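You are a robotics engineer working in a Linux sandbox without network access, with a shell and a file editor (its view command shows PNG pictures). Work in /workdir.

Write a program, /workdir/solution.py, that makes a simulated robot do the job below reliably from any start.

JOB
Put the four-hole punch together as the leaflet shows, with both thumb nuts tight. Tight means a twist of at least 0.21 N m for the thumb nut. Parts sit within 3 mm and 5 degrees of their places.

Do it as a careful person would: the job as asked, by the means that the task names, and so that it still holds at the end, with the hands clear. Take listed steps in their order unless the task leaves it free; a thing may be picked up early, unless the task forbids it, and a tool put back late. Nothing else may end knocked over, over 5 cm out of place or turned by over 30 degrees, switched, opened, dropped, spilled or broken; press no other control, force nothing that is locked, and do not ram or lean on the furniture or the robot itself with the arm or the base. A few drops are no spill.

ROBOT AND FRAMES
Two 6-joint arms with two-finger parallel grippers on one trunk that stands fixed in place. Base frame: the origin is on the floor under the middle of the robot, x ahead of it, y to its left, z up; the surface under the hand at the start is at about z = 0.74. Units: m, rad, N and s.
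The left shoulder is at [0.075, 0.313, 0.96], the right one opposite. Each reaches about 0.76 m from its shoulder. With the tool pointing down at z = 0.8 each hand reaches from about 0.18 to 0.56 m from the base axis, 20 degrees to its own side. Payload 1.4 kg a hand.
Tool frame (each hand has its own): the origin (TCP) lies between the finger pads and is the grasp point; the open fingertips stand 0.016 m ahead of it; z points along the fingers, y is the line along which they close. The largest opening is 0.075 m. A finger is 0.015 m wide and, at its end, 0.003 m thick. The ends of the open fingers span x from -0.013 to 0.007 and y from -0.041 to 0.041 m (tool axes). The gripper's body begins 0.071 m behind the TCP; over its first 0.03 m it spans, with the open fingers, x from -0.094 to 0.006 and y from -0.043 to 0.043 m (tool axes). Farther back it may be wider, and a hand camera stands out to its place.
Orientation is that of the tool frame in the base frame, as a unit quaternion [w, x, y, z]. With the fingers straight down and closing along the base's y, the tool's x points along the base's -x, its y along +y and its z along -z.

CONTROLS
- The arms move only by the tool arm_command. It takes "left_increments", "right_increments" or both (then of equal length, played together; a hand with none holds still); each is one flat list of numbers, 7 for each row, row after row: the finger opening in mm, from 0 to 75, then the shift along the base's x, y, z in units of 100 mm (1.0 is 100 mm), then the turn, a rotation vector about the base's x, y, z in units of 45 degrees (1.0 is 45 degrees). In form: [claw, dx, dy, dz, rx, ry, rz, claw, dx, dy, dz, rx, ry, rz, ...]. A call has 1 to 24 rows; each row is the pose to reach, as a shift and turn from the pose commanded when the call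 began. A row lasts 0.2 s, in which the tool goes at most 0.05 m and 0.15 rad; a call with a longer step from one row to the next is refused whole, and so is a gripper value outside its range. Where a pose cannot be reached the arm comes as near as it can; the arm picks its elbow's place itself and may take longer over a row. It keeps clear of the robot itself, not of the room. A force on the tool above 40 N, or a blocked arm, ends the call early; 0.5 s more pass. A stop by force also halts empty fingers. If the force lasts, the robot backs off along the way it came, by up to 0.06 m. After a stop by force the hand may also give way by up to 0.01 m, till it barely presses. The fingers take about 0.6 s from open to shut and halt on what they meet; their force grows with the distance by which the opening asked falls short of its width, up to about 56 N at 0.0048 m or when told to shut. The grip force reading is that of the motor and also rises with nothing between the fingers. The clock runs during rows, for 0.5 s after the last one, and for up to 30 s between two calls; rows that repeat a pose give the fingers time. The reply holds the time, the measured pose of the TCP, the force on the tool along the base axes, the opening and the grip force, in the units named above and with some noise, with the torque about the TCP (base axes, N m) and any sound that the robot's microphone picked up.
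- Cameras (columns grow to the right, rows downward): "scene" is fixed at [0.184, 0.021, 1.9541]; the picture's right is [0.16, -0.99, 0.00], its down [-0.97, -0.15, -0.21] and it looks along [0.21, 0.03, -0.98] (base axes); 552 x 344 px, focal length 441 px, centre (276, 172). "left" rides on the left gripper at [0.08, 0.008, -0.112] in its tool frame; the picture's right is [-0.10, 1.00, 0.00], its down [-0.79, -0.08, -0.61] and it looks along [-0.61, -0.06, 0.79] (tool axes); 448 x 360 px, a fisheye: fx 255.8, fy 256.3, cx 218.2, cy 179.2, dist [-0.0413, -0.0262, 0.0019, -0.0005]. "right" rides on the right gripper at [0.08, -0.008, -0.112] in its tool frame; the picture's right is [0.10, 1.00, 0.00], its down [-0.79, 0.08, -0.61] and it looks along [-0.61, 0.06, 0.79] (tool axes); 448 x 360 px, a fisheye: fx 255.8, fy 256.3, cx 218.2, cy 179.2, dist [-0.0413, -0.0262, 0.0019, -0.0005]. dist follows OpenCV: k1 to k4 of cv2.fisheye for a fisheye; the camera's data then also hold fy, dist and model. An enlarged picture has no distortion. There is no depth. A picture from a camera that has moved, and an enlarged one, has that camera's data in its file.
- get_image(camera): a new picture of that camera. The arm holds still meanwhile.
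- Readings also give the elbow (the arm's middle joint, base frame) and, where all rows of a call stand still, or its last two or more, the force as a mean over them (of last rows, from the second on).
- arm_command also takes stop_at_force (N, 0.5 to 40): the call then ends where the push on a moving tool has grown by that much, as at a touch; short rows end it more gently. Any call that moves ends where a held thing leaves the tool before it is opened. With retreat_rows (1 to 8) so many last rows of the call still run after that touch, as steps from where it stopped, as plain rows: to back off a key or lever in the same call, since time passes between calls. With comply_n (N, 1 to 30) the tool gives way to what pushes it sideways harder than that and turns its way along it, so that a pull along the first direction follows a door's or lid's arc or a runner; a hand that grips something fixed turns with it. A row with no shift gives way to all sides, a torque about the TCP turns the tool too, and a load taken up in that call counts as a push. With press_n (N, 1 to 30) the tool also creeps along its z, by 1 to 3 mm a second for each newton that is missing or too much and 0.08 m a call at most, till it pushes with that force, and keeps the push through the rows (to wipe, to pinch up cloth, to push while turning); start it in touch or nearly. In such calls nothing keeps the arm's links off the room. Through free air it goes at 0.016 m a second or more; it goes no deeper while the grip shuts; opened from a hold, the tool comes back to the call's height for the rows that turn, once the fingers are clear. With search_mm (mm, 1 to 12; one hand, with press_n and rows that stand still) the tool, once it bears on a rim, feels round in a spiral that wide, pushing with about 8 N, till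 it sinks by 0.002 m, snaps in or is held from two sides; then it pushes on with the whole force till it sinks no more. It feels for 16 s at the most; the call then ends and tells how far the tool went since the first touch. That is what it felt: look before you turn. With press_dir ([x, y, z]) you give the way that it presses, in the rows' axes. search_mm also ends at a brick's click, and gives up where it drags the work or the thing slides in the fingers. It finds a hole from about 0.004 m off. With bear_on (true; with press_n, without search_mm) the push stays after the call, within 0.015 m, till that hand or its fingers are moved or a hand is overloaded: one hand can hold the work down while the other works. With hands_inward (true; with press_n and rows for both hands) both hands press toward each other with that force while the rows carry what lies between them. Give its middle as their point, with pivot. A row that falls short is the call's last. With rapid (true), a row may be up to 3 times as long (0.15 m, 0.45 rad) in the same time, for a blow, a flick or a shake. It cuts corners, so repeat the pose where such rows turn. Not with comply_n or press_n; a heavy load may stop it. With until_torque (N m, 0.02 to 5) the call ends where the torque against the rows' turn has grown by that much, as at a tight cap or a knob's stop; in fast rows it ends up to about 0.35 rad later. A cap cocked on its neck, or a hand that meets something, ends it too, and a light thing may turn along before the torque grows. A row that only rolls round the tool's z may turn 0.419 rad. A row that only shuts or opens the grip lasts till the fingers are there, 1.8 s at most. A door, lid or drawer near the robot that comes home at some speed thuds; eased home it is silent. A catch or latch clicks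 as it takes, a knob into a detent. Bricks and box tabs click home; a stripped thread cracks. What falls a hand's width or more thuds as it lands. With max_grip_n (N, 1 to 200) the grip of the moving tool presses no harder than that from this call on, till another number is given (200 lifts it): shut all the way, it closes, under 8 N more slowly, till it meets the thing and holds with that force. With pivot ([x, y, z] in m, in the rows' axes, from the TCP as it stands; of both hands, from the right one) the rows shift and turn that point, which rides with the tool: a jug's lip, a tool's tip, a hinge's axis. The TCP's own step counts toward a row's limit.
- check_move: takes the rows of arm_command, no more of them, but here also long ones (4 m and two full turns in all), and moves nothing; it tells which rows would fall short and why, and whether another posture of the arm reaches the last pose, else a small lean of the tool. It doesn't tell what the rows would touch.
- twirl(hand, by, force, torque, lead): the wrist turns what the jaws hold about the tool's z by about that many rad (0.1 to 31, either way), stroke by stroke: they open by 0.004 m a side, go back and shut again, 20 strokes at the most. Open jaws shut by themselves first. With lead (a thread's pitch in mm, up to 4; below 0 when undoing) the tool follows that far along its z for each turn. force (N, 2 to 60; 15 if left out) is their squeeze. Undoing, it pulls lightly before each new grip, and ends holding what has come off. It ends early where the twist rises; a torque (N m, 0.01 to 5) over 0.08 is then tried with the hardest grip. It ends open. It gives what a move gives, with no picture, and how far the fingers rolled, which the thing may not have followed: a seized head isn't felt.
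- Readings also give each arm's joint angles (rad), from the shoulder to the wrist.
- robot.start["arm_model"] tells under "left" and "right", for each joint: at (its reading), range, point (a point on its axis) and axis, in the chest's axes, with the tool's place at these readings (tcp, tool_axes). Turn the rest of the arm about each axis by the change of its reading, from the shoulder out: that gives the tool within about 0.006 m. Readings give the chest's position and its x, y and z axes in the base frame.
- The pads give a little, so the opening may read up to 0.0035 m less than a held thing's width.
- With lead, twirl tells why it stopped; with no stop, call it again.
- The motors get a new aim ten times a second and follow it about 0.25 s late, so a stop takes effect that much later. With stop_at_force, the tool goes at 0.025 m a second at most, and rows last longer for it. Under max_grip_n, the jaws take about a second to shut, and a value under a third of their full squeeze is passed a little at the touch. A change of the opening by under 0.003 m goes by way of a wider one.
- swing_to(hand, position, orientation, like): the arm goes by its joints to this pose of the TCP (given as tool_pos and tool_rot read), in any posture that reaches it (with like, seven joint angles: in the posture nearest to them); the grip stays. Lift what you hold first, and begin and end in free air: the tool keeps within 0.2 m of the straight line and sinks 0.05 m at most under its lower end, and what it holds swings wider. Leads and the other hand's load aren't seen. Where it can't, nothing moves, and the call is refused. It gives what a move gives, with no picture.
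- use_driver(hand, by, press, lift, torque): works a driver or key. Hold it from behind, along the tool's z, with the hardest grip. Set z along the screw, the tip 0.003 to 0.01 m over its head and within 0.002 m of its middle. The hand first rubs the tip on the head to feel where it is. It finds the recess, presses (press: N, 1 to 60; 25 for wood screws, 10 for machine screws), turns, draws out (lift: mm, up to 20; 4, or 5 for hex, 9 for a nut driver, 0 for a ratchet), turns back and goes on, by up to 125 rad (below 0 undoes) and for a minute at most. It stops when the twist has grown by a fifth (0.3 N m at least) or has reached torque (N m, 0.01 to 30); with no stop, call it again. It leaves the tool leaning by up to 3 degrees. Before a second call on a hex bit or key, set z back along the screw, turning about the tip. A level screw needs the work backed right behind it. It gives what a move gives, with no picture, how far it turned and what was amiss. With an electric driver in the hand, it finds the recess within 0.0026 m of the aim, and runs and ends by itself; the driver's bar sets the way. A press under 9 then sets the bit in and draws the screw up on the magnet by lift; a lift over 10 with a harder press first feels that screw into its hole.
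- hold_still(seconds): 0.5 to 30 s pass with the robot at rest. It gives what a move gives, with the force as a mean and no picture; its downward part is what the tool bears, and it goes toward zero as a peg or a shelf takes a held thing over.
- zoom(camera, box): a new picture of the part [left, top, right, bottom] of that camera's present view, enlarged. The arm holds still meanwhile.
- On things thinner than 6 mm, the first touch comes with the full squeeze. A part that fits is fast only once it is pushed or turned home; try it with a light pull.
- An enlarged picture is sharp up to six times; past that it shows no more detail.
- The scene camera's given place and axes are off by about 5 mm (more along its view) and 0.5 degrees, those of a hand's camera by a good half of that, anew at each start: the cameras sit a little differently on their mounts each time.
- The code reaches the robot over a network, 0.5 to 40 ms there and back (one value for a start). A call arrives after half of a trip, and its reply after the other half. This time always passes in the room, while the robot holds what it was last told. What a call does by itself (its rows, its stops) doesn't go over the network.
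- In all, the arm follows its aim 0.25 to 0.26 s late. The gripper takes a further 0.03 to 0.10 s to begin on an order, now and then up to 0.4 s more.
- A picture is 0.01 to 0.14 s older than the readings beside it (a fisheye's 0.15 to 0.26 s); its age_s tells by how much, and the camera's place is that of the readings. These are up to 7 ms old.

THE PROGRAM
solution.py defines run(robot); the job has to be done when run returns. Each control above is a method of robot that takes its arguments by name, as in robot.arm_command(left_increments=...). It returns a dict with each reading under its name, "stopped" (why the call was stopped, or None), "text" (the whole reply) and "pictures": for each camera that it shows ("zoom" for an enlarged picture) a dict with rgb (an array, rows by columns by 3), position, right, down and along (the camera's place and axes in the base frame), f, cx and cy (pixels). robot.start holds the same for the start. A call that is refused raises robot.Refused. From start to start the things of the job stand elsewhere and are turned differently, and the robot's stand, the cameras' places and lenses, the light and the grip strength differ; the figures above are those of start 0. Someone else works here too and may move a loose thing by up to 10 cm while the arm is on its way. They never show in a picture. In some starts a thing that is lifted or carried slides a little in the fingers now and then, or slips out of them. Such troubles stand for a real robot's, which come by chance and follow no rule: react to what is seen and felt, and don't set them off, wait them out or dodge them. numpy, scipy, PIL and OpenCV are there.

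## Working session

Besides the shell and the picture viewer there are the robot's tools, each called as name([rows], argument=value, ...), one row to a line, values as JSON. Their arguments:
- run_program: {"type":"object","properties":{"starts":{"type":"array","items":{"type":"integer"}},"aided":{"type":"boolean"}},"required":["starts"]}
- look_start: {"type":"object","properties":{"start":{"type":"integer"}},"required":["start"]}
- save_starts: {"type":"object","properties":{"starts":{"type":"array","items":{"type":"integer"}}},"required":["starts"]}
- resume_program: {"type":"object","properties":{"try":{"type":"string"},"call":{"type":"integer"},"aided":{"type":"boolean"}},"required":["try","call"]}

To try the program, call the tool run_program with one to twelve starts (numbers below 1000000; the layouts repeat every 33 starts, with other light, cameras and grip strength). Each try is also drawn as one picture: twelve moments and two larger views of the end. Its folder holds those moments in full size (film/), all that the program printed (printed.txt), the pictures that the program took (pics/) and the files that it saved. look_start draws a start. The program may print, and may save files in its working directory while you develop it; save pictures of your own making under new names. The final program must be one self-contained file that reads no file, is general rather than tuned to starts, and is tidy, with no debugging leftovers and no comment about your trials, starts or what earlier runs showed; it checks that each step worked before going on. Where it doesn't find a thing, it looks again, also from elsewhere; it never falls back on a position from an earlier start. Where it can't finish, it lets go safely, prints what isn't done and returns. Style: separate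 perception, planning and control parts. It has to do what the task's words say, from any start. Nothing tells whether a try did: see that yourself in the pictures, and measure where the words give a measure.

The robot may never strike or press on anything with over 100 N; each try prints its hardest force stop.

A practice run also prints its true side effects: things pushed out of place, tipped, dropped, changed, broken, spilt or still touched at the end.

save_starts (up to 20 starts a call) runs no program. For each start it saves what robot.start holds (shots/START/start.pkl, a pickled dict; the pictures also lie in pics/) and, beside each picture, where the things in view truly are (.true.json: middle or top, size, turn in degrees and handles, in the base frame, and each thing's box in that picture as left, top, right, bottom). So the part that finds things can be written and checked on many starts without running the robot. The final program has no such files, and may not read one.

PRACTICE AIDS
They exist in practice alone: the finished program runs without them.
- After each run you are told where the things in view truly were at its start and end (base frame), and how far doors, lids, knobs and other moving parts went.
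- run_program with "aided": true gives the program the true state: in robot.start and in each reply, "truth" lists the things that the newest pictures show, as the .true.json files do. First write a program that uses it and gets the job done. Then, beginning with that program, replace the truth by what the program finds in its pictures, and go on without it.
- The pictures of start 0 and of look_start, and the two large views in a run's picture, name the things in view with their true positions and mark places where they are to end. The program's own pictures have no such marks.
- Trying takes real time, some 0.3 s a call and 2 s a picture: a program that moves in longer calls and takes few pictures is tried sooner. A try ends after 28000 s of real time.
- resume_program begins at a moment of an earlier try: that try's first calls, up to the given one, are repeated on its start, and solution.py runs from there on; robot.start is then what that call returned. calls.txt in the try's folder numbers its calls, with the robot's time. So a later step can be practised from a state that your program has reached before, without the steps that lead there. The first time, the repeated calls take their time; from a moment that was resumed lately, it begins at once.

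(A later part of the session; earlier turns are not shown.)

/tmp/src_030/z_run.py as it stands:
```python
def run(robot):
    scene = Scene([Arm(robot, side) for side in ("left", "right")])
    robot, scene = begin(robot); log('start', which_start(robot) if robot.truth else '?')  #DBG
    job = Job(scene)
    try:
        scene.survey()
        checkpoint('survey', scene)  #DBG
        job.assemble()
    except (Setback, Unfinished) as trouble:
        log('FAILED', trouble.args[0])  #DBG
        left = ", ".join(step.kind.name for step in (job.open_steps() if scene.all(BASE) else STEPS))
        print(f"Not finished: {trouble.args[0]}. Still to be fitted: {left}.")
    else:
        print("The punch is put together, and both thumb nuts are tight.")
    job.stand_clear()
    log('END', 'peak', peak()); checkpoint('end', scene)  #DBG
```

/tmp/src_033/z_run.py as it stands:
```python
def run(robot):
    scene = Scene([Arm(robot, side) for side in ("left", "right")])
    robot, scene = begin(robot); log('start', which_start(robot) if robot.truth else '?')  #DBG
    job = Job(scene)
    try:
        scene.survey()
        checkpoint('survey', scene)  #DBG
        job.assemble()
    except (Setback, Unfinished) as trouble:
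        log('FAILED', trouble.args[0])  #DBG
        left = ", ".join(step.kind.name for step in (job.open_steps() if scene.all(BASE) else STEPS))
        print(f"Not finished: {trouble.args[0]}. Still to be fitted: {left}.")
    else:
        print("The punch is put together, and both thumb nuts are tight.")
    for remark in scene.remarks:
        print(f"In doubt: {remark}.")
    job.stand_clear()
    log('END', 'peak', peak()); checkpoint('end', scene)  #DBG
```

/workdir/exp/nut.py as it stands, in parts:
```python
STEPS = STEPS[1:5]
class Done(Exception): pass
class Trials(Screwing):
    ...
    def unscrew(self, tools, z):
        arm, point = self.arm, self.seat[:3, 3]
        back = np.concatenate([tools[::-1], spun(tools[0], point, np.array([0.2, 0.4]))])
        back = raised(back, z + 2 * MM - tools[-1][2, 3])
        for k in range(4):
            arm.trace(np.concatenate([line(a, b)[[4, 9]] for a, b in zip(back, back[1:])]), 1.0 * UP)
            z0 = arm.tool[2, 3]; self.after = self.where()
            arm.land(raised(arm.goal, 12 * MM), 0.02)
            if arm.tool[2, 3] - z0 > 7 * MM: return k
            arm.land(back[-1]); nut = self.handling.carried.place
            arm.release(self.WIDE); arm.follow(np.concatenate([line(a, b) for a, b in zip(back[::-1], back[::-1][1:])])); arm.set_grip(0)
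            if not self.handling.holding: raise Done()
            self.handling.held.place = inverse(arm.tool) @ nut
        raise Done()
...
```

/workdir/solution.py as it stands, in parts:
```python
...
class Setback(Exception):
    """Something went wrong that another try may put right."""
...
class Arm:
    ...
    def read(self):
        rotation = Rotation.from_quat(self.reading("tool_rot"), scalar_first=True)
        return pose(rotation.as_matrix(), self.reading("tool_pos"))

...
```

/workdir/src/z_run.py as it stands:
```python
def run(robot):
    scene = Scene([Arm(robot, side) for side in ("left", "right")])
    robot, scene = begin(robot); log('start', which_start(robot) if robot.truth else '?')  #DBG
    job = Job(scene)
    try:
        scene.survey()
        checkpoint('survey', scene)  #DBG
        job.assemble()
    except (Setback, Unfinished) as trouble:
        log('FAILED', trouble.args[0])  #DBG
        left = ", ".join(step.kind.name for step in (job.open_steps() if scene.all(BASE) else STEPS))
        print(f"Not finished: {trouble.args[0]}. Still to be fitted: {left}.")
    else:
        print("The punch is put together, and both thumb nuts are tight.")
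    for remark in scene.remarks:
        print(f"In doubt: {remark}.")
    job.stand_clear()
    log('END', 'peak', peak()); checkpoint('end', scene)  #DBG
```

```bash
cd /workdir && ls exp dev; ls; for d in runs/*; do n=$(find $d -type f | wc -l); [ $n -gt 0 ] && echo -n "$(basename $d):$(du -sm $d | cut -f1) "; done; echo; ls /tmp/src_039 /tmp/src_035 | head -40 | tr '\n' ' '; cat build.py; ls -la dev | head -70 | awk '{print $5,$8,$9}' | tr '\n' ';'
```

```text
dev:
__pycache__
boot.py
boot2.py
cal1.py
cal2.py
cal3.py
cal4.py
cal5.py
calv.py
close.py
dbg.py
dims.py
ed.py
err1.py
err2.py
err3.py
ev.sh
fake.py
feelsim.py
fing.py
fit0.py
gam.py
guard.py
held.py
kin.py
lib.py
meas.py
meas2.py
miss.py
mos.py
nuts.py
par.sh
pfit.py
pic.py
plan.py
plot.py
refs.py
replay.py
shapefit.py
sheet.py
small.py
snd.py
starts.json
surv.py
trunk.py
truth.py
truths.json
vis0.py

exp:
e1.py
e2.py
e3.py
e4.py
e5.py
e6.py
e7.py
e8.py
elbow.py
lag.py
proto.py
self.py
survey.py
build.py
dev
exp
pics
runs
shots
solution.py
src
start0
002_start8:1 003_start13:1 003_start3:1 004_start8:2 005_start8:2 006_start8:2 007_start15:38 007_start8:38 007_start9:37 008_start0:1 008_start4:1 009_start15:2 009_start9:2 010_start15:10 011_start10:20 012_start14:2 012_start15:2 012_start9:38 013_start0:28 013_start1:28 013_start13:27 013_start15:28 013_start16:28 013_start18:28 013_start2:27 013_start3:28 013_start6:27 013_start8:28 014_start15:2 014_start8:2 015_start8:1 016_start8:2 017_start8:2 018_start0:33 018_start10:33 018_start11:34 018_start16:34 018_start17:33 018_start18:33 018_start2:33 018_start7:33 019_start7:4 020_start7:3 021_start0:14 021_start16:15 021_start18:15 021_start2:14 022_start7:4 023_start7:2 024_start7:4 025_start7:27 026_start7:16 028_start7:5 029_start1:73 029_start11:82 029_start12:103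 029_start14:50 029_start2:52 029_start3:42 029_start4:46 029_start5:40 029_start6:88 029_start7:49 029_start8:33 029_start9:53 030_start0:323 030_start1:200 030_start11:180 030_start12:203 030_start16:238 030_start18:187 030_start2:258 030_start3:79 030_start5:210 030_start7:177 030_start8:203 030_start9:227 031_start9:2 032_start9:2 033_start0:182 033_start12:341 033_start5:73 033_start9:163 034_start0:164 034_start5:135 
/tmp/src_035:  /tmp/src_039: import glob,re,sys
dbg='final' not in sys.argv
files=[a for a in sys.argv[1:] if a.endswith('.py')]
src=sorted(glob.glob('/workdir/src/[a-y]_*.py'))+(files or ['/workdir/src/z_run.py'])
out=[]
for f in src:
    L=[l for l in open(f).read().rstrip('\n').split('\n') if not re.match(r'from [a-z]_\w+ import',l) and (dbg or not l.endswith('#DBG'))]
    out.append('\n'.join(L).strip('\n'))
    if dbg and len(out)==1: out.append(open('/workdir/dev/dbg.py').read())
s='\n\n\n'.join(out)+'\n'
open('/workdir/solution.py','w').write(s); compile(s,'solution.py','exec'); print(len(s.split('\n')),'lines')
  ;4096 12:44 .;4096 12:44 ..;4096 12:38 __pycache__;4660 19:18 boot.py;2910 19:18 boot2.py;4334 18:21 cal1.py;3568 18:24 cal2.py;4390 18:34 cal3.py;4040 18:42 cal4.py;1159 18:45 cal5.py;715 19:20 calv.py;1115 20:58 close.py;4935 09:07 dbg.py;2479 01:31 dims.py;281 21:58 ed.py;984 18:48 err1.py;2312 18:49 err2.py;1897 19:04 err3.py;294 01:10 ev.sh;3113 04:38 fake.py;4065 21:33 feelsim.py;1033 19:05 fing.py;5035 18:20 fit0.py;1572 21:03 gam.py;653 01:46 guard.py;1099 04:20 held.py;1459 18:13 kin.py;533 20:09 lib.py;2872 18:21 meas.py;1130 18:21 meas2.py;1345 20:11 miss.py;1380 19:56 mos.py;1113 04:13 nuts.py;346 20:09 par.sh;2438 19:21 pfit.py;314 01:18 pic.py;1924 09:07 plan.py;1249 18:16 plot.py;639 01:15 refs.py;2081 01:56 replay.py;2240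 21:02 shapefit.py;700 18:10 sheet.py;1729 23:47 small.py;1173 01:15 snd.py;7539 22:17 starts.json;3070 20:09 surv.py;875 21:00 trunk.py;273 18:10 truth.py;54028 01:58 truths.json;1616 18:19 vis0.py;
```

```bash
cd /workdir && python3 - <<'EOF'
s=open('solution.py').read()
e=s[s.index('STEPS = STEPS[1:5]'):]
e=e.replace("            if not self.handling.holding: raise Done()\n        raise Done()","            if not self.handling.holding: raise Setback('slipped')\n        raise Done()")
open('exp/nut.py','w').write(e)
EOF
cp solution.py /tmp/sol040.py; python3 build.py exp/nut.py; diff solution.py /tmp/sol040.py; cat dev/close.py
mkdir -p keep && for d in runs/0{29,30,33,34}_*; do [ -f $d/dbg/ck_survey.pkl ] && echo -n "$(basename $d):$(du -k $d/dbg/ck_survey.pkl | cut -f1) "; done; du -sh shots pics start0
```

```text
3414 lines
3369c3369
<             if not self.handling.holding: raise Setback('slipped')
---
>             if not self.handling.holding: raise Done()
import sys; sys.path.insert(0,'/workdir/dev'); import lib
from sol import *
class R: pass
def load(run,tag='survey'):
    D=pickle.load(open('/workdir/runs/%s/dbg/ck_%s.pkl'%(run,tag),'rb')); r=R(); r.start=D['start']; r.Refused=Exception
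    return begin(r,(run,tag))[1]
if __name__=='__main__':
    s=int(sys.argv[1]); run='021_start%d'%s; scene=load(run); C=pickle.load(open('/workdir/runs/%s/dbg/close.pkl'%run,'rb'))
    for side,i,post,op,pics,truth,tool in C:
        arm=[a for a in scene.arms if a.side==side][0]; t=scene.things[i]; DBG['robot'].truth=truth
        if not t.kind.small: continue
        V=Shot(arm.model,post,op,pics).views(); I=Inspection(V,scene.besides(t))
        b=carry(t.place,[0,0,t.shape.cylinders[-1,2:4].mean()])
        g=I.identify(b,[t.kind])
        n=show('c',V,[g.thing] if g else [],'%s p%.0f'%(t.kind.name,np.degrees(np.arccos(-tool[2,2]))))
        print(s,n,t.kind.name,'tilt %.0f'%np.degrees(t.tilt),' | '.join('t%.0f %.0f c%.2f e%.2f' % (np.degrees(g.thing.tilt), g.evidence, g.colour, g.edges) for g in I.ranking[:3]), (g.thing.middle-t.middle)*1e3 if g else None)
029_start1:1560 029_start11:1560 029_start12:1560 029_start14:1560 029_start2:1560 029_start3:1560 029_start4:1560 029_start5:1560 029_start6:1560 029_start7:1560 029_start8:1560 029_start9:1560 030_start0:1560 030_start1:1560 030_start11:1560 030_start12:1560 030_start16:1560 030_start18:1560 030_start2:1560 030_start3:1560 030_start5:1560 030_start7:1560 030_start8:1560 030_start9:1560 033_start0:1560 033_start12:1560 033_start5:1560 033_start9:1560 034_start0:1560 034_start5:1560 44M	shots
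4.0K	pics
736K	start0
```

```bash
cd /workdir && rmdir keep; find runs/029_* runs/030_* runs/033_start{0,5,12} runs/034_* -path '*/dbg/*' -type f ! -name 'ck_survey.pkl' -delete; find runs/00[7]_* runs/012_* runs/013_* -name '*.pkl' -delete; du -sh runs; mkdir -p dev/backup && tar czf dev/backup/src_040.tgz src exp dev/*.py
```

```text
707M	runs
```

run_program(starts=[17,50,83,1,7,9,16,18,19,14,2,11], aided=true)

```text
start 17: the program ran to its end; ended at 1096 s after 628 calls; force stops 0; side effects: hp nut1 is still touched; picture: runs/041_start17/film.png
truly, at the start (base frame, m): punch base middle [0.346, 0.054, 0.773], turned -98.0 degrees; punch die middle [0.612, 0.347, 0.748], turned -118.0 degrees; return spring middle [0.483, 0.345, 0.753], turned -110.0 degrees; punch pin middle [0.352, -0.377, 0.77], turned -126.0 degrees; punch die middle [0.319, 0.535, 0.748], turned -172.0 degrees; return spring middle [0.485, 0.557, 0.753], turned -133.0 degrees; punch pin middle [0.477, -0.324, 0.77], turned -175.0 degrees; punch die middle [0.458, 0.095, 0.748], turned 65.0 degrees; return spring middle [0.597, 0.134, 0.753], turned -17.0 degrees; punch pin middle [0.316, -0.436, 0.764], turned -106.0 degrees; punch die middle [0.605, 0.094, 0.748], turned -39.0 degrees; return spring middle [0.319, 0.483, 0.753], turned -151.0 degrees; punch pin middle [0.55, -0.404, 0.764], turned -60.0 degrees; spacer collar middle [0.785, 0.346, 0.746], turned -164.0 degrees; spacer collar middle [0.713, 0.364, 0.746], turned -26.0 degrees; paper bed middle [0.452, 0.289, 0.749], turned 0.0 degrees
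truly, at the end (base frame, m): punch base middle [0.341, 0.054, 0.773], turned -99.0 degrees; punch die middle [0.612, 0.347, 0.748], turned -118.0 degrees; return spring middle [0.483, 0.345, 0.753], turned -110.0 degrees; punch pin middle [0.352, -0.377, 0.77], turned -126.0 degrees; punch die middle [0.319, 0.535, 0.748], turned -172.0 degrees; return spring middle [0.485, 0.557, 0.753], turned -133.0 degrees; punch pin middle [0.477, -0.324, 0.77], turned -175.0 degrees; punch die middle [0.458, 0.095, 0.748], turned 65.0 degrees; return spring middle [0.597, 0.134, 0.753], turned -17.0 degrees; punch pin middle [0.316, -0.436, 0.764], turned -106.0 degrees; punch die middle [0.605, 0.094, 0.748], turned -39.0 degrees; return spring middle [0.319, 0.483, 0.753], turned -151.0 degrees; punch pin middle [0.55, -0.404, 0.764], turned -60.0 degrees; spacer collar middle [0.379, 0.209, 0.774], turned 102.0 degrees; spacer collar middle [0.329, -0.104, 0.774], turned -90.0 degrees; paper bed middle [0.347, 0.054, 0.767], turned -99.0 degrees

start 50: the program ran to its end; ended at 1042 s after 632 calls; force stops 0; side effects: hp nut1 is still touched; picture: runs/041_start50/film.png
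truly, at the start (base frame, m): punch base middle [0.346, 0.054, 0.773], turned -98.0 degrees; punch die middle [0.612, 0.347, 0.748], turned -118.0 degrees; return spring middle [0.483, 0.345, 0.753], turned -110.0 degrees; punch pin middle [0.352, -0.377, 0.77], turned -126.0 degrees; punch die middle [0.319, 0.535, 0.748], turned -172.0 degrees; return spring middle [0.485, 0.557, 0.753], turned -133.0 degrees; punch pin middle [0.477, -0.324, 0.77], turned -175.0 degrees; punch die middle [0.458, 0.095, 0.748], turned 65.0 degrees; return spring middle [0.597, 0.134, 0.753], turned -17.0 degrees; punch pin middle [0.316, -0.436, 0.764], turned -106.0 degrees; punch die middle [0.605, 0.094, 0.748], turned -39.0 degrees; return spring middle [0.319, 0.483, 0.753], turned -151.0 degrees; punch pin middle [0.55, -0.404, 0.764], turned -60.0 degrees; spacer collar middle [0.785, 0.346, 0.746], turned -164.0 degrees; spacer collar middle [0.713, 0.364, 0.746], turned -26.0 degrees; paper bed middle [0.452, 0.289, 0.749], turned 0.0 degrees
truly, at the end (base frame, m): punch base middle [0.337, 0.054, 0.773], turned -100.0 degrees; punch die middle [0.612, 0.347, 0.748], turned -118.0 degrees; return spring middle [0.483, 0.345, 0.753], turned -110.0 degrees; punch pin middle [0.352, -0.377, 0.77], turned -126.0 degrees; punch die middle [0.319, 0.535, 0.748], turned -172.0 degrees; return spring middle [0.485, 0.557, 0.753], turned -133.0 degrees; punch pin middle [0.477, -0.324, 0.77], turned -175.0 degrees; punch die middle [0.458, 0.095, 0.748], turned 65.0 degrees; return spring middle [0.597, 0.134, 0.753], turned -17.0 degrees; punch pin middle [0.316, -0.436, 0.764], turned -106.0 degrees; punch die middle [0.605, 0.094, 0.748], turned -39.0 degrees; return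 spring middle [0.319, 0.483, 0.753], turned -151.0 degrees; punch pin middle [0.55, -0.404, 0.764], turned -60.0 degrees; spacer collar middle [0.379, 0.207, 0.774], turned 107.0 degrees; spacer collar middle [0.322, -0.104, 0.774], turned -91.0 degrees; paper bed middle [0.344, 0.052, 0.767], turned -100.0 degrees

start 83: the program ran to its end; ended at 1132 s after 631 calls; force stops 0; side effects: hp nut1 is still touched; picture: runs/041_start83/film.png
truly, at the start (base frame, m): punch base middle [0.346, 0.054, 0.773], turned -98.0 degrees; punch die middle [0.612, 0.347, 0.748], turned -118.0 degrees; return spring middle [0.483, 0.345, 0.753], turned -110.0 degrees; punch pin middle [0.352, -0.377, 0.77], turned -126.0 degrees; punch die middle [0.319, 0.535, 0.748], turned -172.0 degrees; return spring middle [0.485, 0.557, 0.753], turned -133.0 degrees; punch pin middle [0.477, -0.324, 0.77], turned -175.0 degrees; punch die middle [0.458, 0.095, 0.748], turned 65.0 degrees; return spring middle [0.597, 0.134, 0.753], turned -17.0 degrees; punch pin middle [0.316, -0.436, 0.764], turned -106.0 degrees; punch die middle [0.605, 0.094, 0.748], turned -39.0 degrees; return spring middle [0.319, 0.483, 0.753], turned -151.0 degrees; punch pin middle [0.55, -0.404, 0.764], turned -60.0 degrees; spacer collar middle [0.785, 0.346, 0.746], turned -164.0 degrees; spacer collar middle [0.713, 0.364, 0.746], turned -26.0 degrees; paper bed middle [0.452, 0.289, 0.749], turned 0.0 degrees
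truly, at the end (base frame, m): punch base middle [0.346, 0.054, 0.773], turned -98.0 degrees; punch die middle [0.612, 0.347, 0.748], turned -118.0 degrees; return spring middle [0.483, 0.345, 0.753], turned -110.0 degrees; punch pin middle [0.352, -0.377, 0.77], turned -126.0 degrees; punch die middle [0.319, 0.535, 0.748], turned -172.0 degrees; return spring middle [0.485, 0.557, 0.753], turned -133.0 degrees; punch pin middle [0.477, -0.324, 0.77], turned -175.0 degrees; punch die middle [0.458, 0.095, 0.748], turned 65.0 degrees; return spring middle [0.597, 0.134, 0.753], turned -17.0 degrees; punch pin middle [0.316, -0.436, 0.764], turned -106.0 degrees; punch die middle [0.605, 0.094, 0.748], turned -39.0 degrees; return spring middle [0.319, 0.483, 0.753], turned -151.0 degrees; punch pin middle [0.55, -0.404, 0.764], turned -60.0 degrees; spacer collar middle [0.379, 0.209, 0.774], turned 102.0 degrees; spacer collar middle [0.338, -0.105, 0.774], turned -89.0 degrees; paper bed middle [0.351, 0.053, 0.767], turned -98.0 degrees

start 1: the program ran to its end; ended at 607 s after 371 calls; force stops 0; side effects: hp base is still touched; picture: runs/041_start1/film.png
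truly, at the start (base frame, m): punch base middle [0.354, -0.172, 0.773], turned 148.0 degrees; punch die middle [0.256, 0.3, 0.748], turned 76.0 degrees; return spring middle [0.182, 0.227, 0.753], turned 17.0 degrees; punch pin middle [0.243, -0.608, 0.764], turned 157.0 degrees; punch die middle [0.454, 0.368, 0.748], turned -40.0 degrees; return spring middle [0.356, 0.148, 0.753], turned -13.0 degrees; punch pin middle [0.641, -0.49, 0.764], turned -162.0 degrees; punch die middle [0.572, -0.005, 0.748], turned -18.0 degrees; return spring middle [0.642, 0.32, 0.753], turned 117.0 degrees; punch pin middle [0.517, -0.447, 0.764], turned -43.0 degrees; punch die middle [0.413, 0.347, 0.748], turned -123.0 degrees; return spring middle [0.536, 0.14, 0.753], turned -6.0 degrees; punch pin middle [0.565, -0.255, 0.764], turned 174.0 degrees; spacer collar middle [0.398, 0.138, 0.746], turned 1.0 degrees; spacer collar middle [0.414, 0.016, 0.746], turned 59.0 degrees; paper bed middle [0.365, 0.08, 0.749], turned 1.0 degrees
truly, at the end (base frame, m): punch base middle [0.354, -0.172, 0.773], turned 148.0 degrees; punch die middle [0.256, 0.3, 0.748], turned 76.0 degrees; return spring middle [0.182, 0.227, 0.753], turned 17.0 degrees; punch die middle [0.454, 0.368, 0.748], turned -40.0 degrees; return spring middle [0.356, 0.148, 0.753], turned -13.0 degrees; punch pin middle [0.641, -0.49, 0.764], turned -162.0 degrees; punch die middle [0.572, -0.005, 0.748], turned -18.0 degrees; return spring middle [0.642, 0.32, 0.753], turned 117.0 degrees; punch pin middle [0.517, -0.447, 0.764], turned -43.0 degrees; punch die middle [0.413, 0.347, 0.748], turned -123.0 degrees; return spring middle [0.536, 0.14, 0.753], turned -6.0 degrees; punch pin middle [0.565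, -0.255, 0.764], turned 174.0 degrees; spacer collar middle [0.214, -0.1, 0.774], turned -31.0 degrees; spacer collar middle [0.482, -0.267, 0.774], turned -151.0 degrees; paper bed middle [0.352, -0.178, 0.767], turned 148.0 degrees; guide bar middle [0.348, -0.184, 0.788], turned -32.0 degrees

start 7: the program ran to its end; ended at 628 s after 409 calls; force stops 8, the hardest at 52 N; side effects: hp guide is still touched; picture: runs/041_start7/film.png
truly, at the start (base frame, m): punch base middle [0.486, 0.045, 0.773], turned -83.0 degrees; punch die middle [0.595, 0.223, 0.748], turned -70.0 degrees; return spring middle [0.511, 0.542, 0.753], turned 135.0 degrees; punch pin middle [0.762, -0.244, 0.764], turned 107.0 degrees; punch die middle [0.616, 0.051, 0.748], turned -55.0 degrees; return spring middle [0.369, 0.151, 0.753], turned 57.0 degrees; punch pin middle [0.717, -0.323, 0.764], turned -98.0 degrees; punch die middle [0.651, 0.466, 0.748], turned 56.0 degrees; return spring middle [0.388, 0.381, 0.759], turned -149.0 degrees; punch pin middle [0.66, -0.336, 0.764], turned -76.0 degrees; punch die middle [0.401, 0.552, 0.748], turned 179.0 degrees; return spring middle [0.503, 0.347, 0.753], turned -125.0 degrees; punch pin middle [0.399, -0.399, 0.77], turned 74.0 degrees; spacer collar middle [0.306, 0.378, 0.746], turned 159.0 degrees; spacer collar middle [0.305, 0.115, 0.746], turned -9.0 degrees; paper bed middle [0.485, 0.287, 0.749], turned 1.0 degrees
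truly, at the end (base frame, m): punch base middle [0.367, 0.147, 0.773], turned -116.0 degrees; punch die middle [0.595, 0.223, 0.748], turned -70.0 degrees; return spring middle [0.511, 0.542, 0.753], turned 135.0 degrees; punch pin middle [0.762, -0.244, 0.764], turned 107.0 degrees; punch die middle [0.616, 0.051, 0.748], turned -55.0 degrees; return spring middle [0.32, 0.171, 0.753], turned 99.0 degrees; punch pin middle [0.717, -0.323, 0.764], turned -98.0 degrees; punch die middle [0.651, 0.466, 0.748], turned 56.0 degrees; return spring middle [0.388, 0.381, 0.759], turned -149.0 degrees; punch pin middle [0.66, -0.336, 0.764], turned -76.0 degrees; punch die middle [0.401, 0.552, 0.748], turned 179.0 degrees; return spring middle [0.503, 0.347, 0.753], turned -125.0 degrees; punch pin middle [0.399, -0.399, 0.77], turned 74.0 degrees; spacer collar middle [0.448, 0.284, 0.774], turned 151.0 degrees; spacer collar middle [0.31, -0.001, 0.774], turned -77.0 degrees; paper bed middle [0.372, 0.145, 0.767], turned -116.0 degrees

start 9: the program ran to its end; ended at 1161 s after 621 calls; force stops 0; side effects: hp nut0 is still touched; picture: runs/041_start9/film.png
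truly, at the start (base frame, m): punch base middle [0.465, -0.05, 0.773], turned -90.0 degrees; punch die middle [0.574, -0.068, 0.748], turned -13.0 degrees; return spring middle [0.546, -0.003, 0.753], turned -138.0 degrees; punch pin middle [0.683, -0.395, 0.764], turned -168.0 degrees; punch die middle [0.42, 0.416, 0.748], turned -51.0 degrees; return spring middle [0.553, 0.045, 0.753], turned -133.0 degrees; punch pin middle [0.392, -0.153, 0.764], turned 79.0 degrees; punch die middle [0.613, 0.122, 0.748], turned 113.0 degrees; return spring middle [0.523, 0.386, 0.753], turned 119.0 degrees; punch pin middle [0.412, -0.565, 0.764], turned -118.0 degrees; punch die middle [0.69, 0.221, 0.748], turned -143.0 degrees; return spring middle [0.339, 0.332, 0.753], turned 173.0 degrees; punch pin middle [0.446, -0.386, 0.77], turned 173.0 degrees; spacer collar middle [0.466, 0.429, 0.746], turned 75.0 degrees; spacer collar middle [0.293, 0.328, 0.746], turned -51.0 degrees; paper bed middle [0.457, 0.213, 0.749], turned -3.0 degrees
truly, at the end (base frame, m): punch base middle [0.465, -0.05, 0.773], turned -90.0 degrees; punch die middle [0.574, -0.068, 0.748], turned -13.0 degrees; return spring middle [0.546, -0.003, 0.753], turned -138.0 degrees; punch pin middle [0.683, -0.395, 0.764], turned -168.0 degrees; punch die middle [0.42, 0.416, 0.748], turned -51.0 degrees; return spring middle [0.553, 0.045, 0.753], turned -133.0 degrees; punch pin middle [0.392, -0.153, 0.764], turned 79.0 degrees; punch die middle [0.613, 0.122, 0.748], turned 113.0 degrees; return spring middle [0.523, 0.386, 0.753], turned 119.0 degrees; punch pin middle [0.412, -0.565, 0.764], turned -118.0 degrees; punch die middle [0.69, 0.221, 0.748], turned -143.0 degrees; return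 spring middle [0.339, 0.332, 0.753], turned 173.0 degrees; punch pin middle [0.446, -0.386, 0.77], turned 173.0 degrees; spacer collar middle [0.478, -0.208, 0.774], turned -4.0 degrees; spacer collar middle [0.478, 0.109, 0.774], turned -130.0 degrees; paper bed middle [0.471, -0.051, 0.767], turned -90.0 degrees

start 16: the program ran to its end; ended at 672 s after 423 calls; force stops 0; side effects: hp base is still touched; picture: runs/041_start16/film.png
truly, at the start (base frame, m): punch base middle [0.378, -0.216, 0.773], turned 170.0 degrees; punch die middle [0.337, 0.167, 0.75], turned -173.0 degrees; return spring middle [0.201, -0.094, 0.753], turned 8.0 degrees; punch pin middle [0.249, -0.439, 0.764], turned 5.0 degrees; punch die middle [0.604, 0.083, 0.748], turned 129.0 degrees; return spring middle [0.27, -0.076, 0.753], turned -13.0 degrees; punch pin middle [0.46, -0.351, 0.764], turned 156.0 degrees; punch die middle [0.337, 0.212, 0.748], turned -122.0 degrees; return spring middle [0.563, 0.027, 0.753], turned 177.0 degrees; punch pin middle [0.638, -0.629, 0.764], turned -89.0 degrees; punch die middle [0.367, -0.088, 0.748], turned -111.0 degrees; return spring middle [0.537, -0.11, 0.753], turned -71.0 degrees; punch pin middle [0.294, -0.657, 0.77], turned -174.0 degrees; spacer collar middle [0.439, 0.223, 0.746], turned -47.0 degrees; spacer collar middle [0.185, 0.1, 0.746], turned 155.0 degrees; paper bed middle [0.348, -0.012, 0.749], turned 1.0 degrees
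truly, at the end (base frame, m): punch base middle [0.378, -0.216, 0.773], turned 170.0 degrees; punch die middle [0.338, 0.166, 0.75], turned -176.0 degrees; return spring middle [0.201, -0.094, 0.753], turned 8.0 degrees; punch pin middle [0.249, -0.439, 0.764], turned 5.0 degrees; punch die middle [0.604, 0.083, 0.748], turned 129.0 degrees; return spring middle [0.27, -0.076, 0.753], turned -13.0 degrees; punch pin middle [0.46, -0.351, 0.764], turned 156.0 degrees; punch die middle [0.337, 0.212, 0.748], turned -122.0 degrees; return spring middle [0.563, 0.027, 0.753], turned 177.0 degrees; punch pin middle [0.638, -0.629, 0.764], turned -89.0 degrees; punch die middle [0.367, -0.088, 0.748], turned -111.0 degrees; return spring middle [0.537, -0.11, 0.753], turned -71.0 degrees; punch pin middle [0.294, -0.657, 0.77], turned -174.0 degrees; spacer collar middle [0.22, -0.201, 0.774], turned -93.0 degrees; spacer collar middle [0.531, -0.258, 0.774], turned 167.0 degrees; paper bed middle [0.376, -0.223, 0.767], turned 170.0 degrees

start 18: the program ran to its end; ended at 1070 s after 623 calls; force stops 0; side effects: hp nut1 is still touched; picture: runs/041_start18/film.png
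truly, at the start (base frame, m): punch base middle [0.465, -0.08, 0.773], turned -90.0 degrees; punch die middle [0.658, -0.041, 0.748], turned 78.0 degrees; return spring middle [0.548, 0.135, 0.753], turned -59.0 degrees; punch pin middle [0.629, -0.433, 0.764], turned -97.0 degrees; punch die middle [0.52, 0.445, 0.748], turned -39.0 degrees; return spring middle [0.476, 0.25, 0.747], turned 169.0 degrees; punch pin middle [0.65, -0.106, 0.764], turned -23.0 degrees; punch die middle [0.441, 0.45, 0.748], turned 2.0 degrees; return spring middle [0.629, 0.106, 0.753], turned -111.0 degrees; punch pin middle [0.566, -0.21, 0.764], turned -49.0 degrees; punch die middle [0.455, 0.359, 0.754], turned 10.0 degrees; return spring middle [0.416, 0.398, 0.753], turned -126.0 degrees; punch pin middle [0.64, -0.189, 0.764], turned -140.0 degrees; spacer collar middle [0.617, 0.328, 0.75], turned -119.0 degrees; spacer collar middle [0.625, 0.055, 0.746], turned 41.0 degrees; paper bed middle [0.453, 0.195, 0.749], turned 0.0 degrees
truly, at the end (base frame, m): punch base middle [0.465, -0.081, 0.773], turned -90.0 degrees; punch die middle [0.658, -0.041, 0.748], turned 78.0 degrees; return spring middle [0.548, 0.135, 0.753], turned -59.0 degrees; punch pin middle [0.629, -0.433, 0.764], turned -97.0 degrees; punch die middle [0.52, 0.445, 0.748], turned -39.0 degrees; return spring middle [0.476, 0.25, 0.747], turned 169.0 degrees; punch pin middle [0.65, -0.106, 0.764], turned -23.0 degrees; punch die middle [0.441, 0.45, 0.748], turned 2.0 degrees; return spring middle [0.629, 0.106, 0.753], turned -111.0 degrees; punch pin middle [0.566, -0.21, 0.764], turned -49.0 degrees; punch die middle [0.455, 0.359, 0.754], turned 10.0 degrees; return spring middle [0.416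, 0.398, 0.753], turned -126.0 degrees; punch pin middle [0.64, -0.189, 0.764], turned -140.0 degrees; spacer collar middle [0.478, 0.077, 0.774], turned -166.0 degrees; spacer collar middle [0.478, -0.239, 0.774], turned 32.0 degrees; paper bed middle [0.471, -0.081, 0.767], turned -90.0 degrees

start 19: the program ran to its end; ended at 1188 s after 629 calls; force stops 0; side effects: hp nut1 is still touched; picture: runs/041_start19/film.png
truly, at the start (base frame, m): punch base middle [0.47, 0.044, 0.773], turned -91.0 degrees; punch die middle [0.723, 0.35, 0.748], turned 168.0 degrees; return spring middle [0.458, 0.514, 0.753], turned -47.0 degrees; punch pin middle [0.622, -0.257, 0.764], turned -87.0 degrees; punch die middle [0.438, 0.348, 0.748], turned 69.0 degrees; return spring middle [0.324, 0.437, 0.753], turned -165.0 degrees; punch pin middle [0.545, 0.046, 0.764], turned -109.0 degrees; punch die middle [0.328, 0.032, 0.748], turned 86.0 degrees; return spring middle [0.391, 0.406, 0.759], turned 19.0 degrees; punch pin middle [0.557, -0.055, 0.764], turned 146.0 degrees; punch die middle [0.494, 0.425, 0.754], turned 170.0 degrees; return spring middle [0.283, 0.175, 0.753], turned -90.0 degrees; punch pin middle [0.615, -0.327, 0.764], turned -159.0 degrees; spacer collar middle [0.597, 0.349, 0.746], turned -149.0 degrees; spacer collar middle [0.598, 0.147, 0.746], turned -17.0 degrees; paper bed middle [0.48, 0.288, 0.749], turned 0.0 degrees
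truly, at the end (base frame, m): punch base middle [0.467, 0.044, 0.773], turned -92.0 degrees; punch die middle [0.723, 0.35, 0.748], turned 168.0 degrees; return spring middle [0.458, 0.514, 0.753], turned -47.0 degrees; punch pin middle [0.622, -0.257, 0.764], turned -87.0 degrees; punch die middle [0.438, 0.348, 0.748], turned 69.0 degrees; return spring middle [0.324, 0.437, 0.753], turned -165.0 degrees; punch pin middle [0.545, 0.046, 0.764], turned -109.0 degrees; punch die middle [0.328, 0.032, 0.748], turned 86.0 degrees; return spring middle [0.391, 0.406, 0.759], turned 19.0 degrees; punch pin middle [0.557, -0.055, 0.764], turned 146.0 degrees; punch die middle [0.494, 0.425, 0.754], turned 170.0 degrees; return spring middle [0.283, 0.175, 0.753], turned -90.0 degrees; punch pin middle [0.615, -0.327, 0.764], turned -159.0 degrees; spacer collar middle [0.474, -0.115, 0.774], turned 131.0 degrees; spacer collar middle [0.486, 0.202, 0.774], turned -25.0 degrees; paper bed middle [0.474, 0.043, 0.767], turned -92.0 degrees

start 14: the program ran to its end; ended at 1103 s after 628 calls; force stops 0; side effects: hp nut0 is still touched; picture: runs/041_start14/film.png
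truly, at the start (base frame, m): punch base middle [0.371, 0.055, 0.773], turned -92.0 degrees; punch die middle [0.234, 0.359, 0.748], turned -70.0 degrees; return spring middle [0.454, 0.183, 0.753], turned 2.0 degrees; punch pin middle [0.445, -0.395, 0.77], turned -11.0 degrees; punch die middle [0.512, 0.11, 0.748], turned -169.0 degrees; return spring middle [0.18, 0.438, 0.753], turned -101.0 degrees; punch pin middle [0.511, -0.259, 0.764], turned 116.0 degrees; punch die middle [0.499, 0.22, 0.748], turned -163.0 degrees; return spring middle [0.652, 0.41, 0.753], turned 145.0 degrees; punch pin middle [0.51, -0.034, 0.764], turned 90.0 degrees; punch die middle [0.441, 0.342, 0.748], turned -122.0 degrees; return spring middle [0.23, 0.418, 0.753], turned -71.0 degrees; punch pin middle [0.323, -0.448, 0.764], turned -78.0 degrees; spacer collar middle [0.258, 0.116, 0.746], turned 17.0 degrees; spacer collar middle [0.362, 0.494, 0.746], turned -66.0 degrees; paper bed middle [0.38, 0.288, 0.749], turned 0.0 degrees
truly, at the end (base frame, m): punch base middle [0.37, 0.055, 0.773], turned -92.0 degrees; punch die middle [0.234, 0.359, 0.748], turned -70.0 degrees; return spring middle [0.454, 0.183, 0.753], turned 2.0 degrees; punch pin middle [0.445, -0.395, 0.77], turned -11.0 degrees; punch die middle [0.512, 0.11, 0.748], turned -169.0 degrees; return spring middle [0.18, 0.438, 0.753], turned -101.0 degrees; punch pin middle [0.511, -0.259, 0.764], turned 116.0 degrees; punch die middle [0.499, 0.22, 0.748], turned -163.0 degrees; return spring middle [0.652, 0.41, 0.753], turned 145.0 degrees; punch pin middle [0.51, -0.034, 0.764], turned 90.0 degrees; punch die middle [0.441, 0.342, 0.748], turned -122.0 degrees; return spring middle [0.23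, 0.418, 0.753], turned -71.0 degrees; punch pin middle [0.323, -0.448, 0.764], turned -78.0 degrees; spacer collar middle [0.389, 0.213, 0.774], turned 45.0 degrees; spacer collar middle [0.379, -0.104, 0.774], turned -147.0 degrees; paper bed middle [0.376, 0.055, 0.767], turned -92.0 degrees

start 2: the program ran to its end; ended at 1146 s after 634 calls; force stops 0; side effects: hp nut1 is still touched; picture: runs/041_start2/film.png
truly, at the start (base frame, m): punch base middle [0.448, -0.031, 0.773], turned -89.0 degrees; punch die middle [0.297, 0.164, 0.748], turned 160.0 degrees; return spring middle [0.4, 0.413, 0.753], turned -120.0 degrees; punch pin middle [0.676, -0.468, 0.764], turned 160.0 degrees; punch die middle [0.327, 0.107, 0.748], turned 92.0 degrees; return spring middle [0.368, 0.299, 0.759], turned -149.0 degrees; punch pin middle [0.238, -0.393, 0.764], turned -7.0 degrees; punch die middle [0.251, -0.031, 0.748], turned -80.0 degrees; return spring middle [0.691, 0.322, 0.753], turned 2.0 degrees; punch pin middle [0.538, -0.197, 0.764], turned -102.0 degrees; punch die middle [0.401, 0.342, 0.749], turned -178.0 degrees; return spring middle [0.306, 0.058, 0.753], turned -130.0 degrees; punch pin middle [0.646, -0.368, 0.764], turned -82.0 degrees; spacer collar middle [0.356, 0.421, 0.746], turned -91.0 degrees; spacer collar middle [0.59, 0.238, 0.746], turned 69.0 degrees; paper bed middle [0.575, 0.009, 0.749], turned -84.0 degrees
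truly, at the end (base frame, m): punch base middle [0.448, -0.031, 0.773], turned -89.0 degrees; punch die middle [0.297, 0.164, 0.748], turned 160.0 degrees; return spring middle [0.4, 0.413, 0.753], turned -120.0 degrees; punch pin middle [0.676, -0.468, 0.764], turned 160.0 degrees; punch die middle [0.327, 0.107, 0.748], turned 92.0 degrees; return spring middle [0.368, 0.299, 0.759], turned -149.0 degrees; punch pin middle [0.238, -0.393, 0.764], turned -7.0 degrees; punch die middle [0.251, -0.031, 0.748], turned -80.0 degrees; return spring middle [0.691, 0.322, 0.753], turned 2.0 degrees; punch pin middle [0.538, -0.197, 0.764], turned -102.0 degrees; punch die middle [0.401, 0.342, 0.749], turned -178.0 degrees; return spring middle [0.306, 0.058, 0.753], turned -130.0 degrees; punch pin middle [0.646, -0.368, 0.764], turned -82.0 degrees; spacer collar middle [0.459, 0.127, 0.774], turned 168.0 degrees; spacer collar middle [0.462, -0.189, 0.774], turned 18.0 degrees; paper bed middle [0.454, -0.032, 0.767], turned -89.0 degrees

start 11: the program ran to its end; ended at 1067 s after 626 calls; force stops 0; side effects: hp nut1 is still touched; picture: runs/041_start11/film.png
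truly, at the start (base frame, m): punch base middle [0.47, -0.155, 0.773], turned -88.0 degrees; punch die middle [0.674, 0.256, 0.748], turned -16.0 degrees; return spring middle [0.324, 0.286, 0.753], turned 72.0 degrees; punch pin middle [0.741, -0.444, 0.764], turned 69.0 degrees; punch die middle [0.373, -0.092, 0.748], turned -56.0 degrees; return spring middle [0.704, 0.154, 0.753], turned -49.0 degrees; punch pin middle [0.356, -0.187, 0.764], turned 139.0 degrees; punch die middle [0.314, 0.021, 0.748], turned -40.0 degrees; punch pin middle [0.669, -0.392, 0.764], turned 16.0 degrees; punch die middle [0.292, -0.051, 0.748], turned -176.0 degrees; return spring middle [0.406, 0.144, 0.753], turned 96.0 degrees; punch pin middle [0.484, -0.613, 0.764], turned -50.0 degrees; spacer collar middle [0.326, 0.151, 0.746], turned 114.0 degrees; spacer collar middle [0.581, 0.323, 0.746], turned 22.0 degrees; paper bed middle [0.48, 0.088, 0.749], turned 0.0 degrees; guide bar middle [0.441, -0.391, 0.748], turned 0.0 degrees
truly, at the end (base frame, m): punch base middle [0.47, -0.155, 0.773], turned -88.0 degrees; punch die middle [0.674, 0.256, 0.748], turned -16.0 degrees; return spring middle [0.324, 0.286, 0.753], turned 72.0 degrees; punch pin middle [0.741, -0.444, 0.764], turned 69.0 degrees; punch die middle [0.373, -0.092, 0.748], turned -56.0 degrees; return spring middle [0.704, 0.154, 0.753], turned -49.0 degrees; punch pin middle [0.356, -0.187, 0.764], turned 139.0 degrees; punch die middle [0.314, 0.021, 0.748], turned -40.0 degrees; return spring middle [0.743, 0.132, 0.753], turned 8.0 degrees; punch pin middle [0.669, -0.392, 0.764], turned 16.0 degrees; punch die middle [0.292, -0.051, 0.748], turned -176.0 degrees; return spring middle [0.406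, 0.144, 0.753], turned 96.0 degrees; punch pin middle [0.484, -0.613, 0.764], turned -50.0 degrees; spacer collar middle [0.487, -0.313, 0.774], turned 37.0 degrees; spacer collar middle [0.478, 0.004, 0.774], turned -18.0 degrees; paper bed middle [0.476, -0.156, 0.767], turned -88.0 degrees
```

```bash
cd /workdir; mkdir -p dev/logs && tar czf dev/logs/041.tgz runs/041_*/log.txt; for s in 17 50 83; do echo == $s; grep -E "RAKE| down|raked| now|around|PICK collar|SETB" runs/041_start$s/log.txt | cut -c1-150; done; grep -c TRIAL runs/041_*/log.txt | tr '\n' ' '; grep "SETB\|PUNCH" runs/041_*/log.txt | cut -c10-150
```

```text
== 17
  136   24  139 PICK collar left [712.6 364.  746. ] tilt 0 cost 9.7 pitch 45 elbow 0.72 final
  179   25  161 PICK collar left [784.4 345.7 746. ] tilt 0 cost 114.1 pitch 55 elbow 0.56 rake
  190   25  166 RAKE pitch 54.9 roll 70 press 2.5 truth [785. 346. 746.] tilt 0 yaw -164.0 err [ 1.9 -0.7 -4.1]
  199   25  170  down [-0.4 12.9  4.  -1.5  0.5 -2.7] [-0.7, 0.0, 2.4]
  202   25  172  raked [-42.3  15.4  -0. ] [-2.8  2.7 -2.9 -1.4  1.3 -2.6] [2.4, -0.6, 1.5]
  202   25  173   now truth [767. 350. 746.] tilt 0 yaw -162.0 err [19.9 -4.7 -4.1]
  204   25  174  raked [-42.3  15.4  -0. ] [-1.1  0.2 -4.6 -0.1  0.5 -2.4] [1.3, 0.3, 1.7]
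  204   25  175   now truth [747. 356. 746.] tilt 0 yaw -159.0 err [ 39.9 -10.7  -4.1]
  211   29  181  around [-14.3  11.5   9.2] tilt 0 truth [746. 356. 746.] tilt 0 yaw -159.0 err [-10.1  14.1   5.1]
  211   30  181 PICK collar left [735.9 370.1 751.1] tilt 0 cost 9.2 pitch 52 elbow 0.70 relay
  227   30  189  around [  8.6 -17.1  -6.4] tilt 0 truth [746. 356. 746.] tilt 0 yaw -159.0 err [-1.6 -3.  -1.4]
  227   30  189 SETBACK the collar lies differently
  232   31  192 PICK collar left [744.4 353.  746. ] tilt 0 cost 12.9 pitch 52 elbow 0.58 relay
  261   31  208 PICK collar left [356. 304. 746.] tilt 0 cost 1.9 pitch 0 elbow 1.83 final
  767   37  460   reply arm_command ['stopped in row 13 (right hand): the held thing left the tool; the commanded pose is now the measured one']
  767   37  460 SETBACK the right arm was stopped: stopped in row 13 (right hand): the held thing left the tool; the commanded pose is now the measure
  782   40  472  around [-21.5 -17.5   3.3] tilt 0 no truth
  782   40  472 SETBACK the thumb nut lies differently
  852   41  506 SETBACK the thumb nut can't be turned as it is held
== 50
  149   25  144 PICK collar left [713.1 363.1 746. ] tilt 0 cost 9.7 pitch 45 elbow 0.71 final
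  204   27  169 PICK collar left [785.2 344.5 746. ] tilt 0 cost 98.2 pitch 58 elbow 0.55 rake
  217   27  174 RAKE pitch 56.9 roll -60 press 1.0 truth [785. 346. 746.] tilt 0 yaw -164.0 err [ 2.3 -1.3 -4.3]
  225   27  178  down [ 0.   7.1  0.4 -0.6  0.6 -1.6] [-6.5, -1.5, 2.3]
  228   27  180  raked [-44.3  -7.8  -0. ] [ 1.1 -4.9 -1.4  0.7 -0.9 -0.4] [2.2, 0.6, 0.6]
  228   27  181   now truth [767. 345. 746.] tilt 0 yaw -165.0 err [20.3 -0.3 -4.3]
  231   27  182  raked [-44.3  -7.8  -0. ] [ 0.8 -8.  -1.8  0.7 -0.4 -0. ] [1.4, -0.4, 1.7]
  231   27  183   now truth [745. 342. 746.] tilt 0 yaw -167.0 err [42.3  2.7 -4.3]
  237   27  189  around [-11.8   5.8   3.8] tilt 0 truth [737. 348. 746.] tilt 0 yaw -166.0 err [ 0.1 -4.3 -0.4]
  237   27  189 PICK collar left [737.1 343.7 746. ] tilt 0 cost 8.7 pitch 52 elbow 0.68 relay
  266   28  205 PICK collar left [428. 290. 746.] tilt 0 cost 1.9 pitch 0 elbow 1.45 final
  521   32  336   reply arm_command ['stopped in row 9 (right hand): the held thing left the tool; the commanded pose is now the measured one']
  521   32  336 SETBACK the right arm was stopped: stopped in row 9 (right hand): the held thing left the tool; the commanded pose is now the measured
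  530   35  344 SETBACK the thumb nut lies differently
  859   38  505   reply arm_command ['stopped in row 9 (right hand): the held thing left the tool; the commanded pose is now the measured one']
  859   38  505 SETBACK the right arm was stopped: stopped in row 9 (right hand): the held thing left the tool; the commanded pose is now the measured
  868   42  513 SETBACK the thumb nut lies differently
  905   43  535 SETBACK the thumb nut finds nothing beside its seat
== 83
   93   13  116   reply arm_command ['stopped in row 6 (left hand): the held thing left the tool; the commanded pose is now the measured one']
   93   13  116 SETBACK the left arm was stopped: stopped in row 6 (left hand): the held thing left the tool; the commanded pose is now the measured o
  161   15  157 PICK collar left [712.8 362.7 746. ] tilt 0 cost 9.7 pitch 45 elbow 0.73 final
  215   16  182 PICK collar left [785.4 344.1 746. ] tilt 0 cost 114.4 pitch 55 elbow 0.53 rake
  228   16  187 RAKE pitch 54.6 roll -71 press 2.5 truth [785. 346. 746.] tilt 0 yaw -164.0 err [ 1.2 -3.1 -2.4]
  237   16  191  down [ 0.4 10.9  0.5 -1.6 -0.7 -2.4] [-2.5, -1.3, 2.7]
  239   16  193  raked [-44.3  -7.8  -0. ] [ 0.5 -2.3 -1.1  0.1 -0.7 -1.7] [2.4, 0.1, 1.0]
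  239   16  194   now truth [767. 344. 746.] tilt 0 yaw -168.0 err [19.2 -1.1 -2.4]
  242   16  195  raked [-44.3  -7.8  -0. ] [-1.7 -1.9  1.  -0.4 -0.5 -1.5] [1.2, 0.1, 0.8]
  242   16  196   now truth [745. 340. 746.] tilt 0 yaw -172.0 err [41.2  2.9 -2.4]
  249   17  202  around [-9.3 -5.6  8.6] tilt 37 truth [744. 340. 746.] tilt 0 yaw -172.0 err [-5.5 -9.5  6.1]
  249   17  202 PICK collar left [738.5 330.5 752.1] tilt 37 cost 6.2 pitch 35 elbow 0.57 final
  255   18  206 SETBACK the collar lies differently
  261   18  209 PICK collar left [746.8 335.9 746.1] tilt 1 cost 10.2 pitch 52 elbow 0.67 relay
  290   19  225 PICK collar left [350. 304. 746.] tilt 0 cost 1.9 pitch 0 elbow 1.87 final
 1099   28  610   reply arm_command ['stopped in row 21 (right hand): the held thing left the tool; the commanded pose is now the measured one']
 1099   28  610 SETBACK the right arm was stopped: stopped in row 21 (right hand): the held thing left the tool; the commanded pose is now the measure
 1109   31  618 SETBACK the thumb nut lies differently
runs/041_start1/log.txt:7 runs/041_start11/log.txt:23 runs/041_start14/log.txt:33 runs/041_start16/log.txt:8 runs/041_start17/log.txt:26 runs/041_start18/log.txt:26 runs/041_start19/log.txt:25 runs/041_start2/log.txt:28 runs/041_start50/log.txt:17 runs/041_start7/log.txt:4 runs/041_start83/log.txt:26 runs/041_start9/log.txt:26 start11/log.txt:  555   19  360 SETBACK the right arm was stopped: a pose is out of reach
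start11/log.txt:  785   22  475 SETBACK the right arm was stopped: a pose is out of reach
start11/log.txt:  989   24  579 SETBACK the right arm was stopped: a pose is out of reach
start16/log.txt:  241   31  184 SETBACK no collar is within reach
start17/log.txt:  227   30  189 SETBACK the collar lies differently
start17/log.txt:  767   37  460 SETBACK the right arm was stopped: stopped in row 13 (right hand): the held thing left the tool; the commande
start17/log.txt:  782   40  472 SETBACK the thumb nut lies differently
start17/log.txt:  852   41  506 SETBACK the thumb nut can't be turned as it is held
start18/log.txt:  157   17  150 SETBACK the fingers missed the collar
start18/log.txt:  821   25  502 SETBACK the right arm was stopped: a pose is out of reach
start19/log.txt:  316   30  231 SETBACK the thumb nut lies differently
start19/log.txt:  788   33  442 SETBACK the right arm was stopped: stopped in row 10 (right hand): the held thing left the tool; the commande
start19/log.txt:  799   35  450 SETBACK the thumb nut lies differently
start2/log.txt: 1049   34  584 SETBACK the right arm was stopped: a pose is out of reach
start50/log.txt:  521   32  336 SETBACK the right arm was stopped: stopped in row 9 (right hand): the held thing left the tool; the commanded
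start50/log.txt:  530   35  344 SETBACK the thumb nut lies differently
start50/log.txt:  859   38  505 SETBACK the right arm was stopped: stopped in row 9 (right hand): the held thing left the tool; the commanded
start50/log.txt:  868   42  513 SETBACK the thumb nut lies differently
start50/log.txt:  905   43  535 SETBACK the thumb nut finds nothing beside its seat
start7/log.txt:  448   19  293 SETBACK the right arm was stopped: stopped in row 22 (right hand): the held thing left the tool; the commanded
start7/log.txt:  464   22  305 SETBACK the thumb nut lies differently
start7/log.txt:  487   23  321 SETBACK the right arm was stopped: stopped in row 4 (right hand): the force on the tool passed its limit at 40
start7/log.txt:  495   24  328 SETBACK the right arm was stopped: stopped in row 3 (right hand): the force on the tool passed its limit at 42
start7/log.txt:  502   24  335 SETBACK the right arm was stopped: stopped in row 2 (right hand): the force on the tool passed its limit at 45
start7/log.txt:  506   24  338 SETBACK the right arm was stopped: stopped in row 5 (right hand): the force on the tool passed its limit at 46
start7/log.txt:  510   25  341 SETBACK the right arm was stopped: stopped in row 5 (right hand): the force on the tool passed its limit at 44
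start7/log.txt:  513   25  344 SETBACK the right arm was stopped: stopped in row 5 (right hand): the force on the tool passed its limit at 52
start7/log.txt:  517   25  347 SETBACK the right arm was stopped: stopped in row 4 (right hand): the force on the tool passed its limit at 43
start7/log.txt:  523   26  350 SETBACK the right arm was stopped: stopped in row 18 (right hand): the force on the tool passed its limit at 4
start7/log.txt:  556   30  371 SETBACK the thumb nut lies differently
start7/log.txt:  569   32  378 SETBACK the thumb nut lies differently
start7/log.txt:  586   37  389 SETBACK the thumb nut lies differently
start7/log.txt:  597   38  396 SETBACK the thumb nut lies differently
start7/log.txt:  628   40  409 SETBACK the fingers missed the thumb nut
start83/log.txt:   93   13  116 SETBACK the left arm was stopped: stopped in row 6 (left hand): the held thing left the tool; the commanded p
start83/log.txt:  255   18  206 SETBACK the collar lies differently
start83/log.txt: 1099   28  610 SETBACK the right arm was stopped: stopped in row 21 (right hand): the held thing left the tool; the commande
start83/log.txt: 1109   31  618 SETBACK the thumb nut lies differently
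start9/log.txt:  328   26  235 SETBACK the thumb nut lies differently
start9/log.txt: 1126   34  600 SETBACK the right arm was stopped: a pose is out of reach
```

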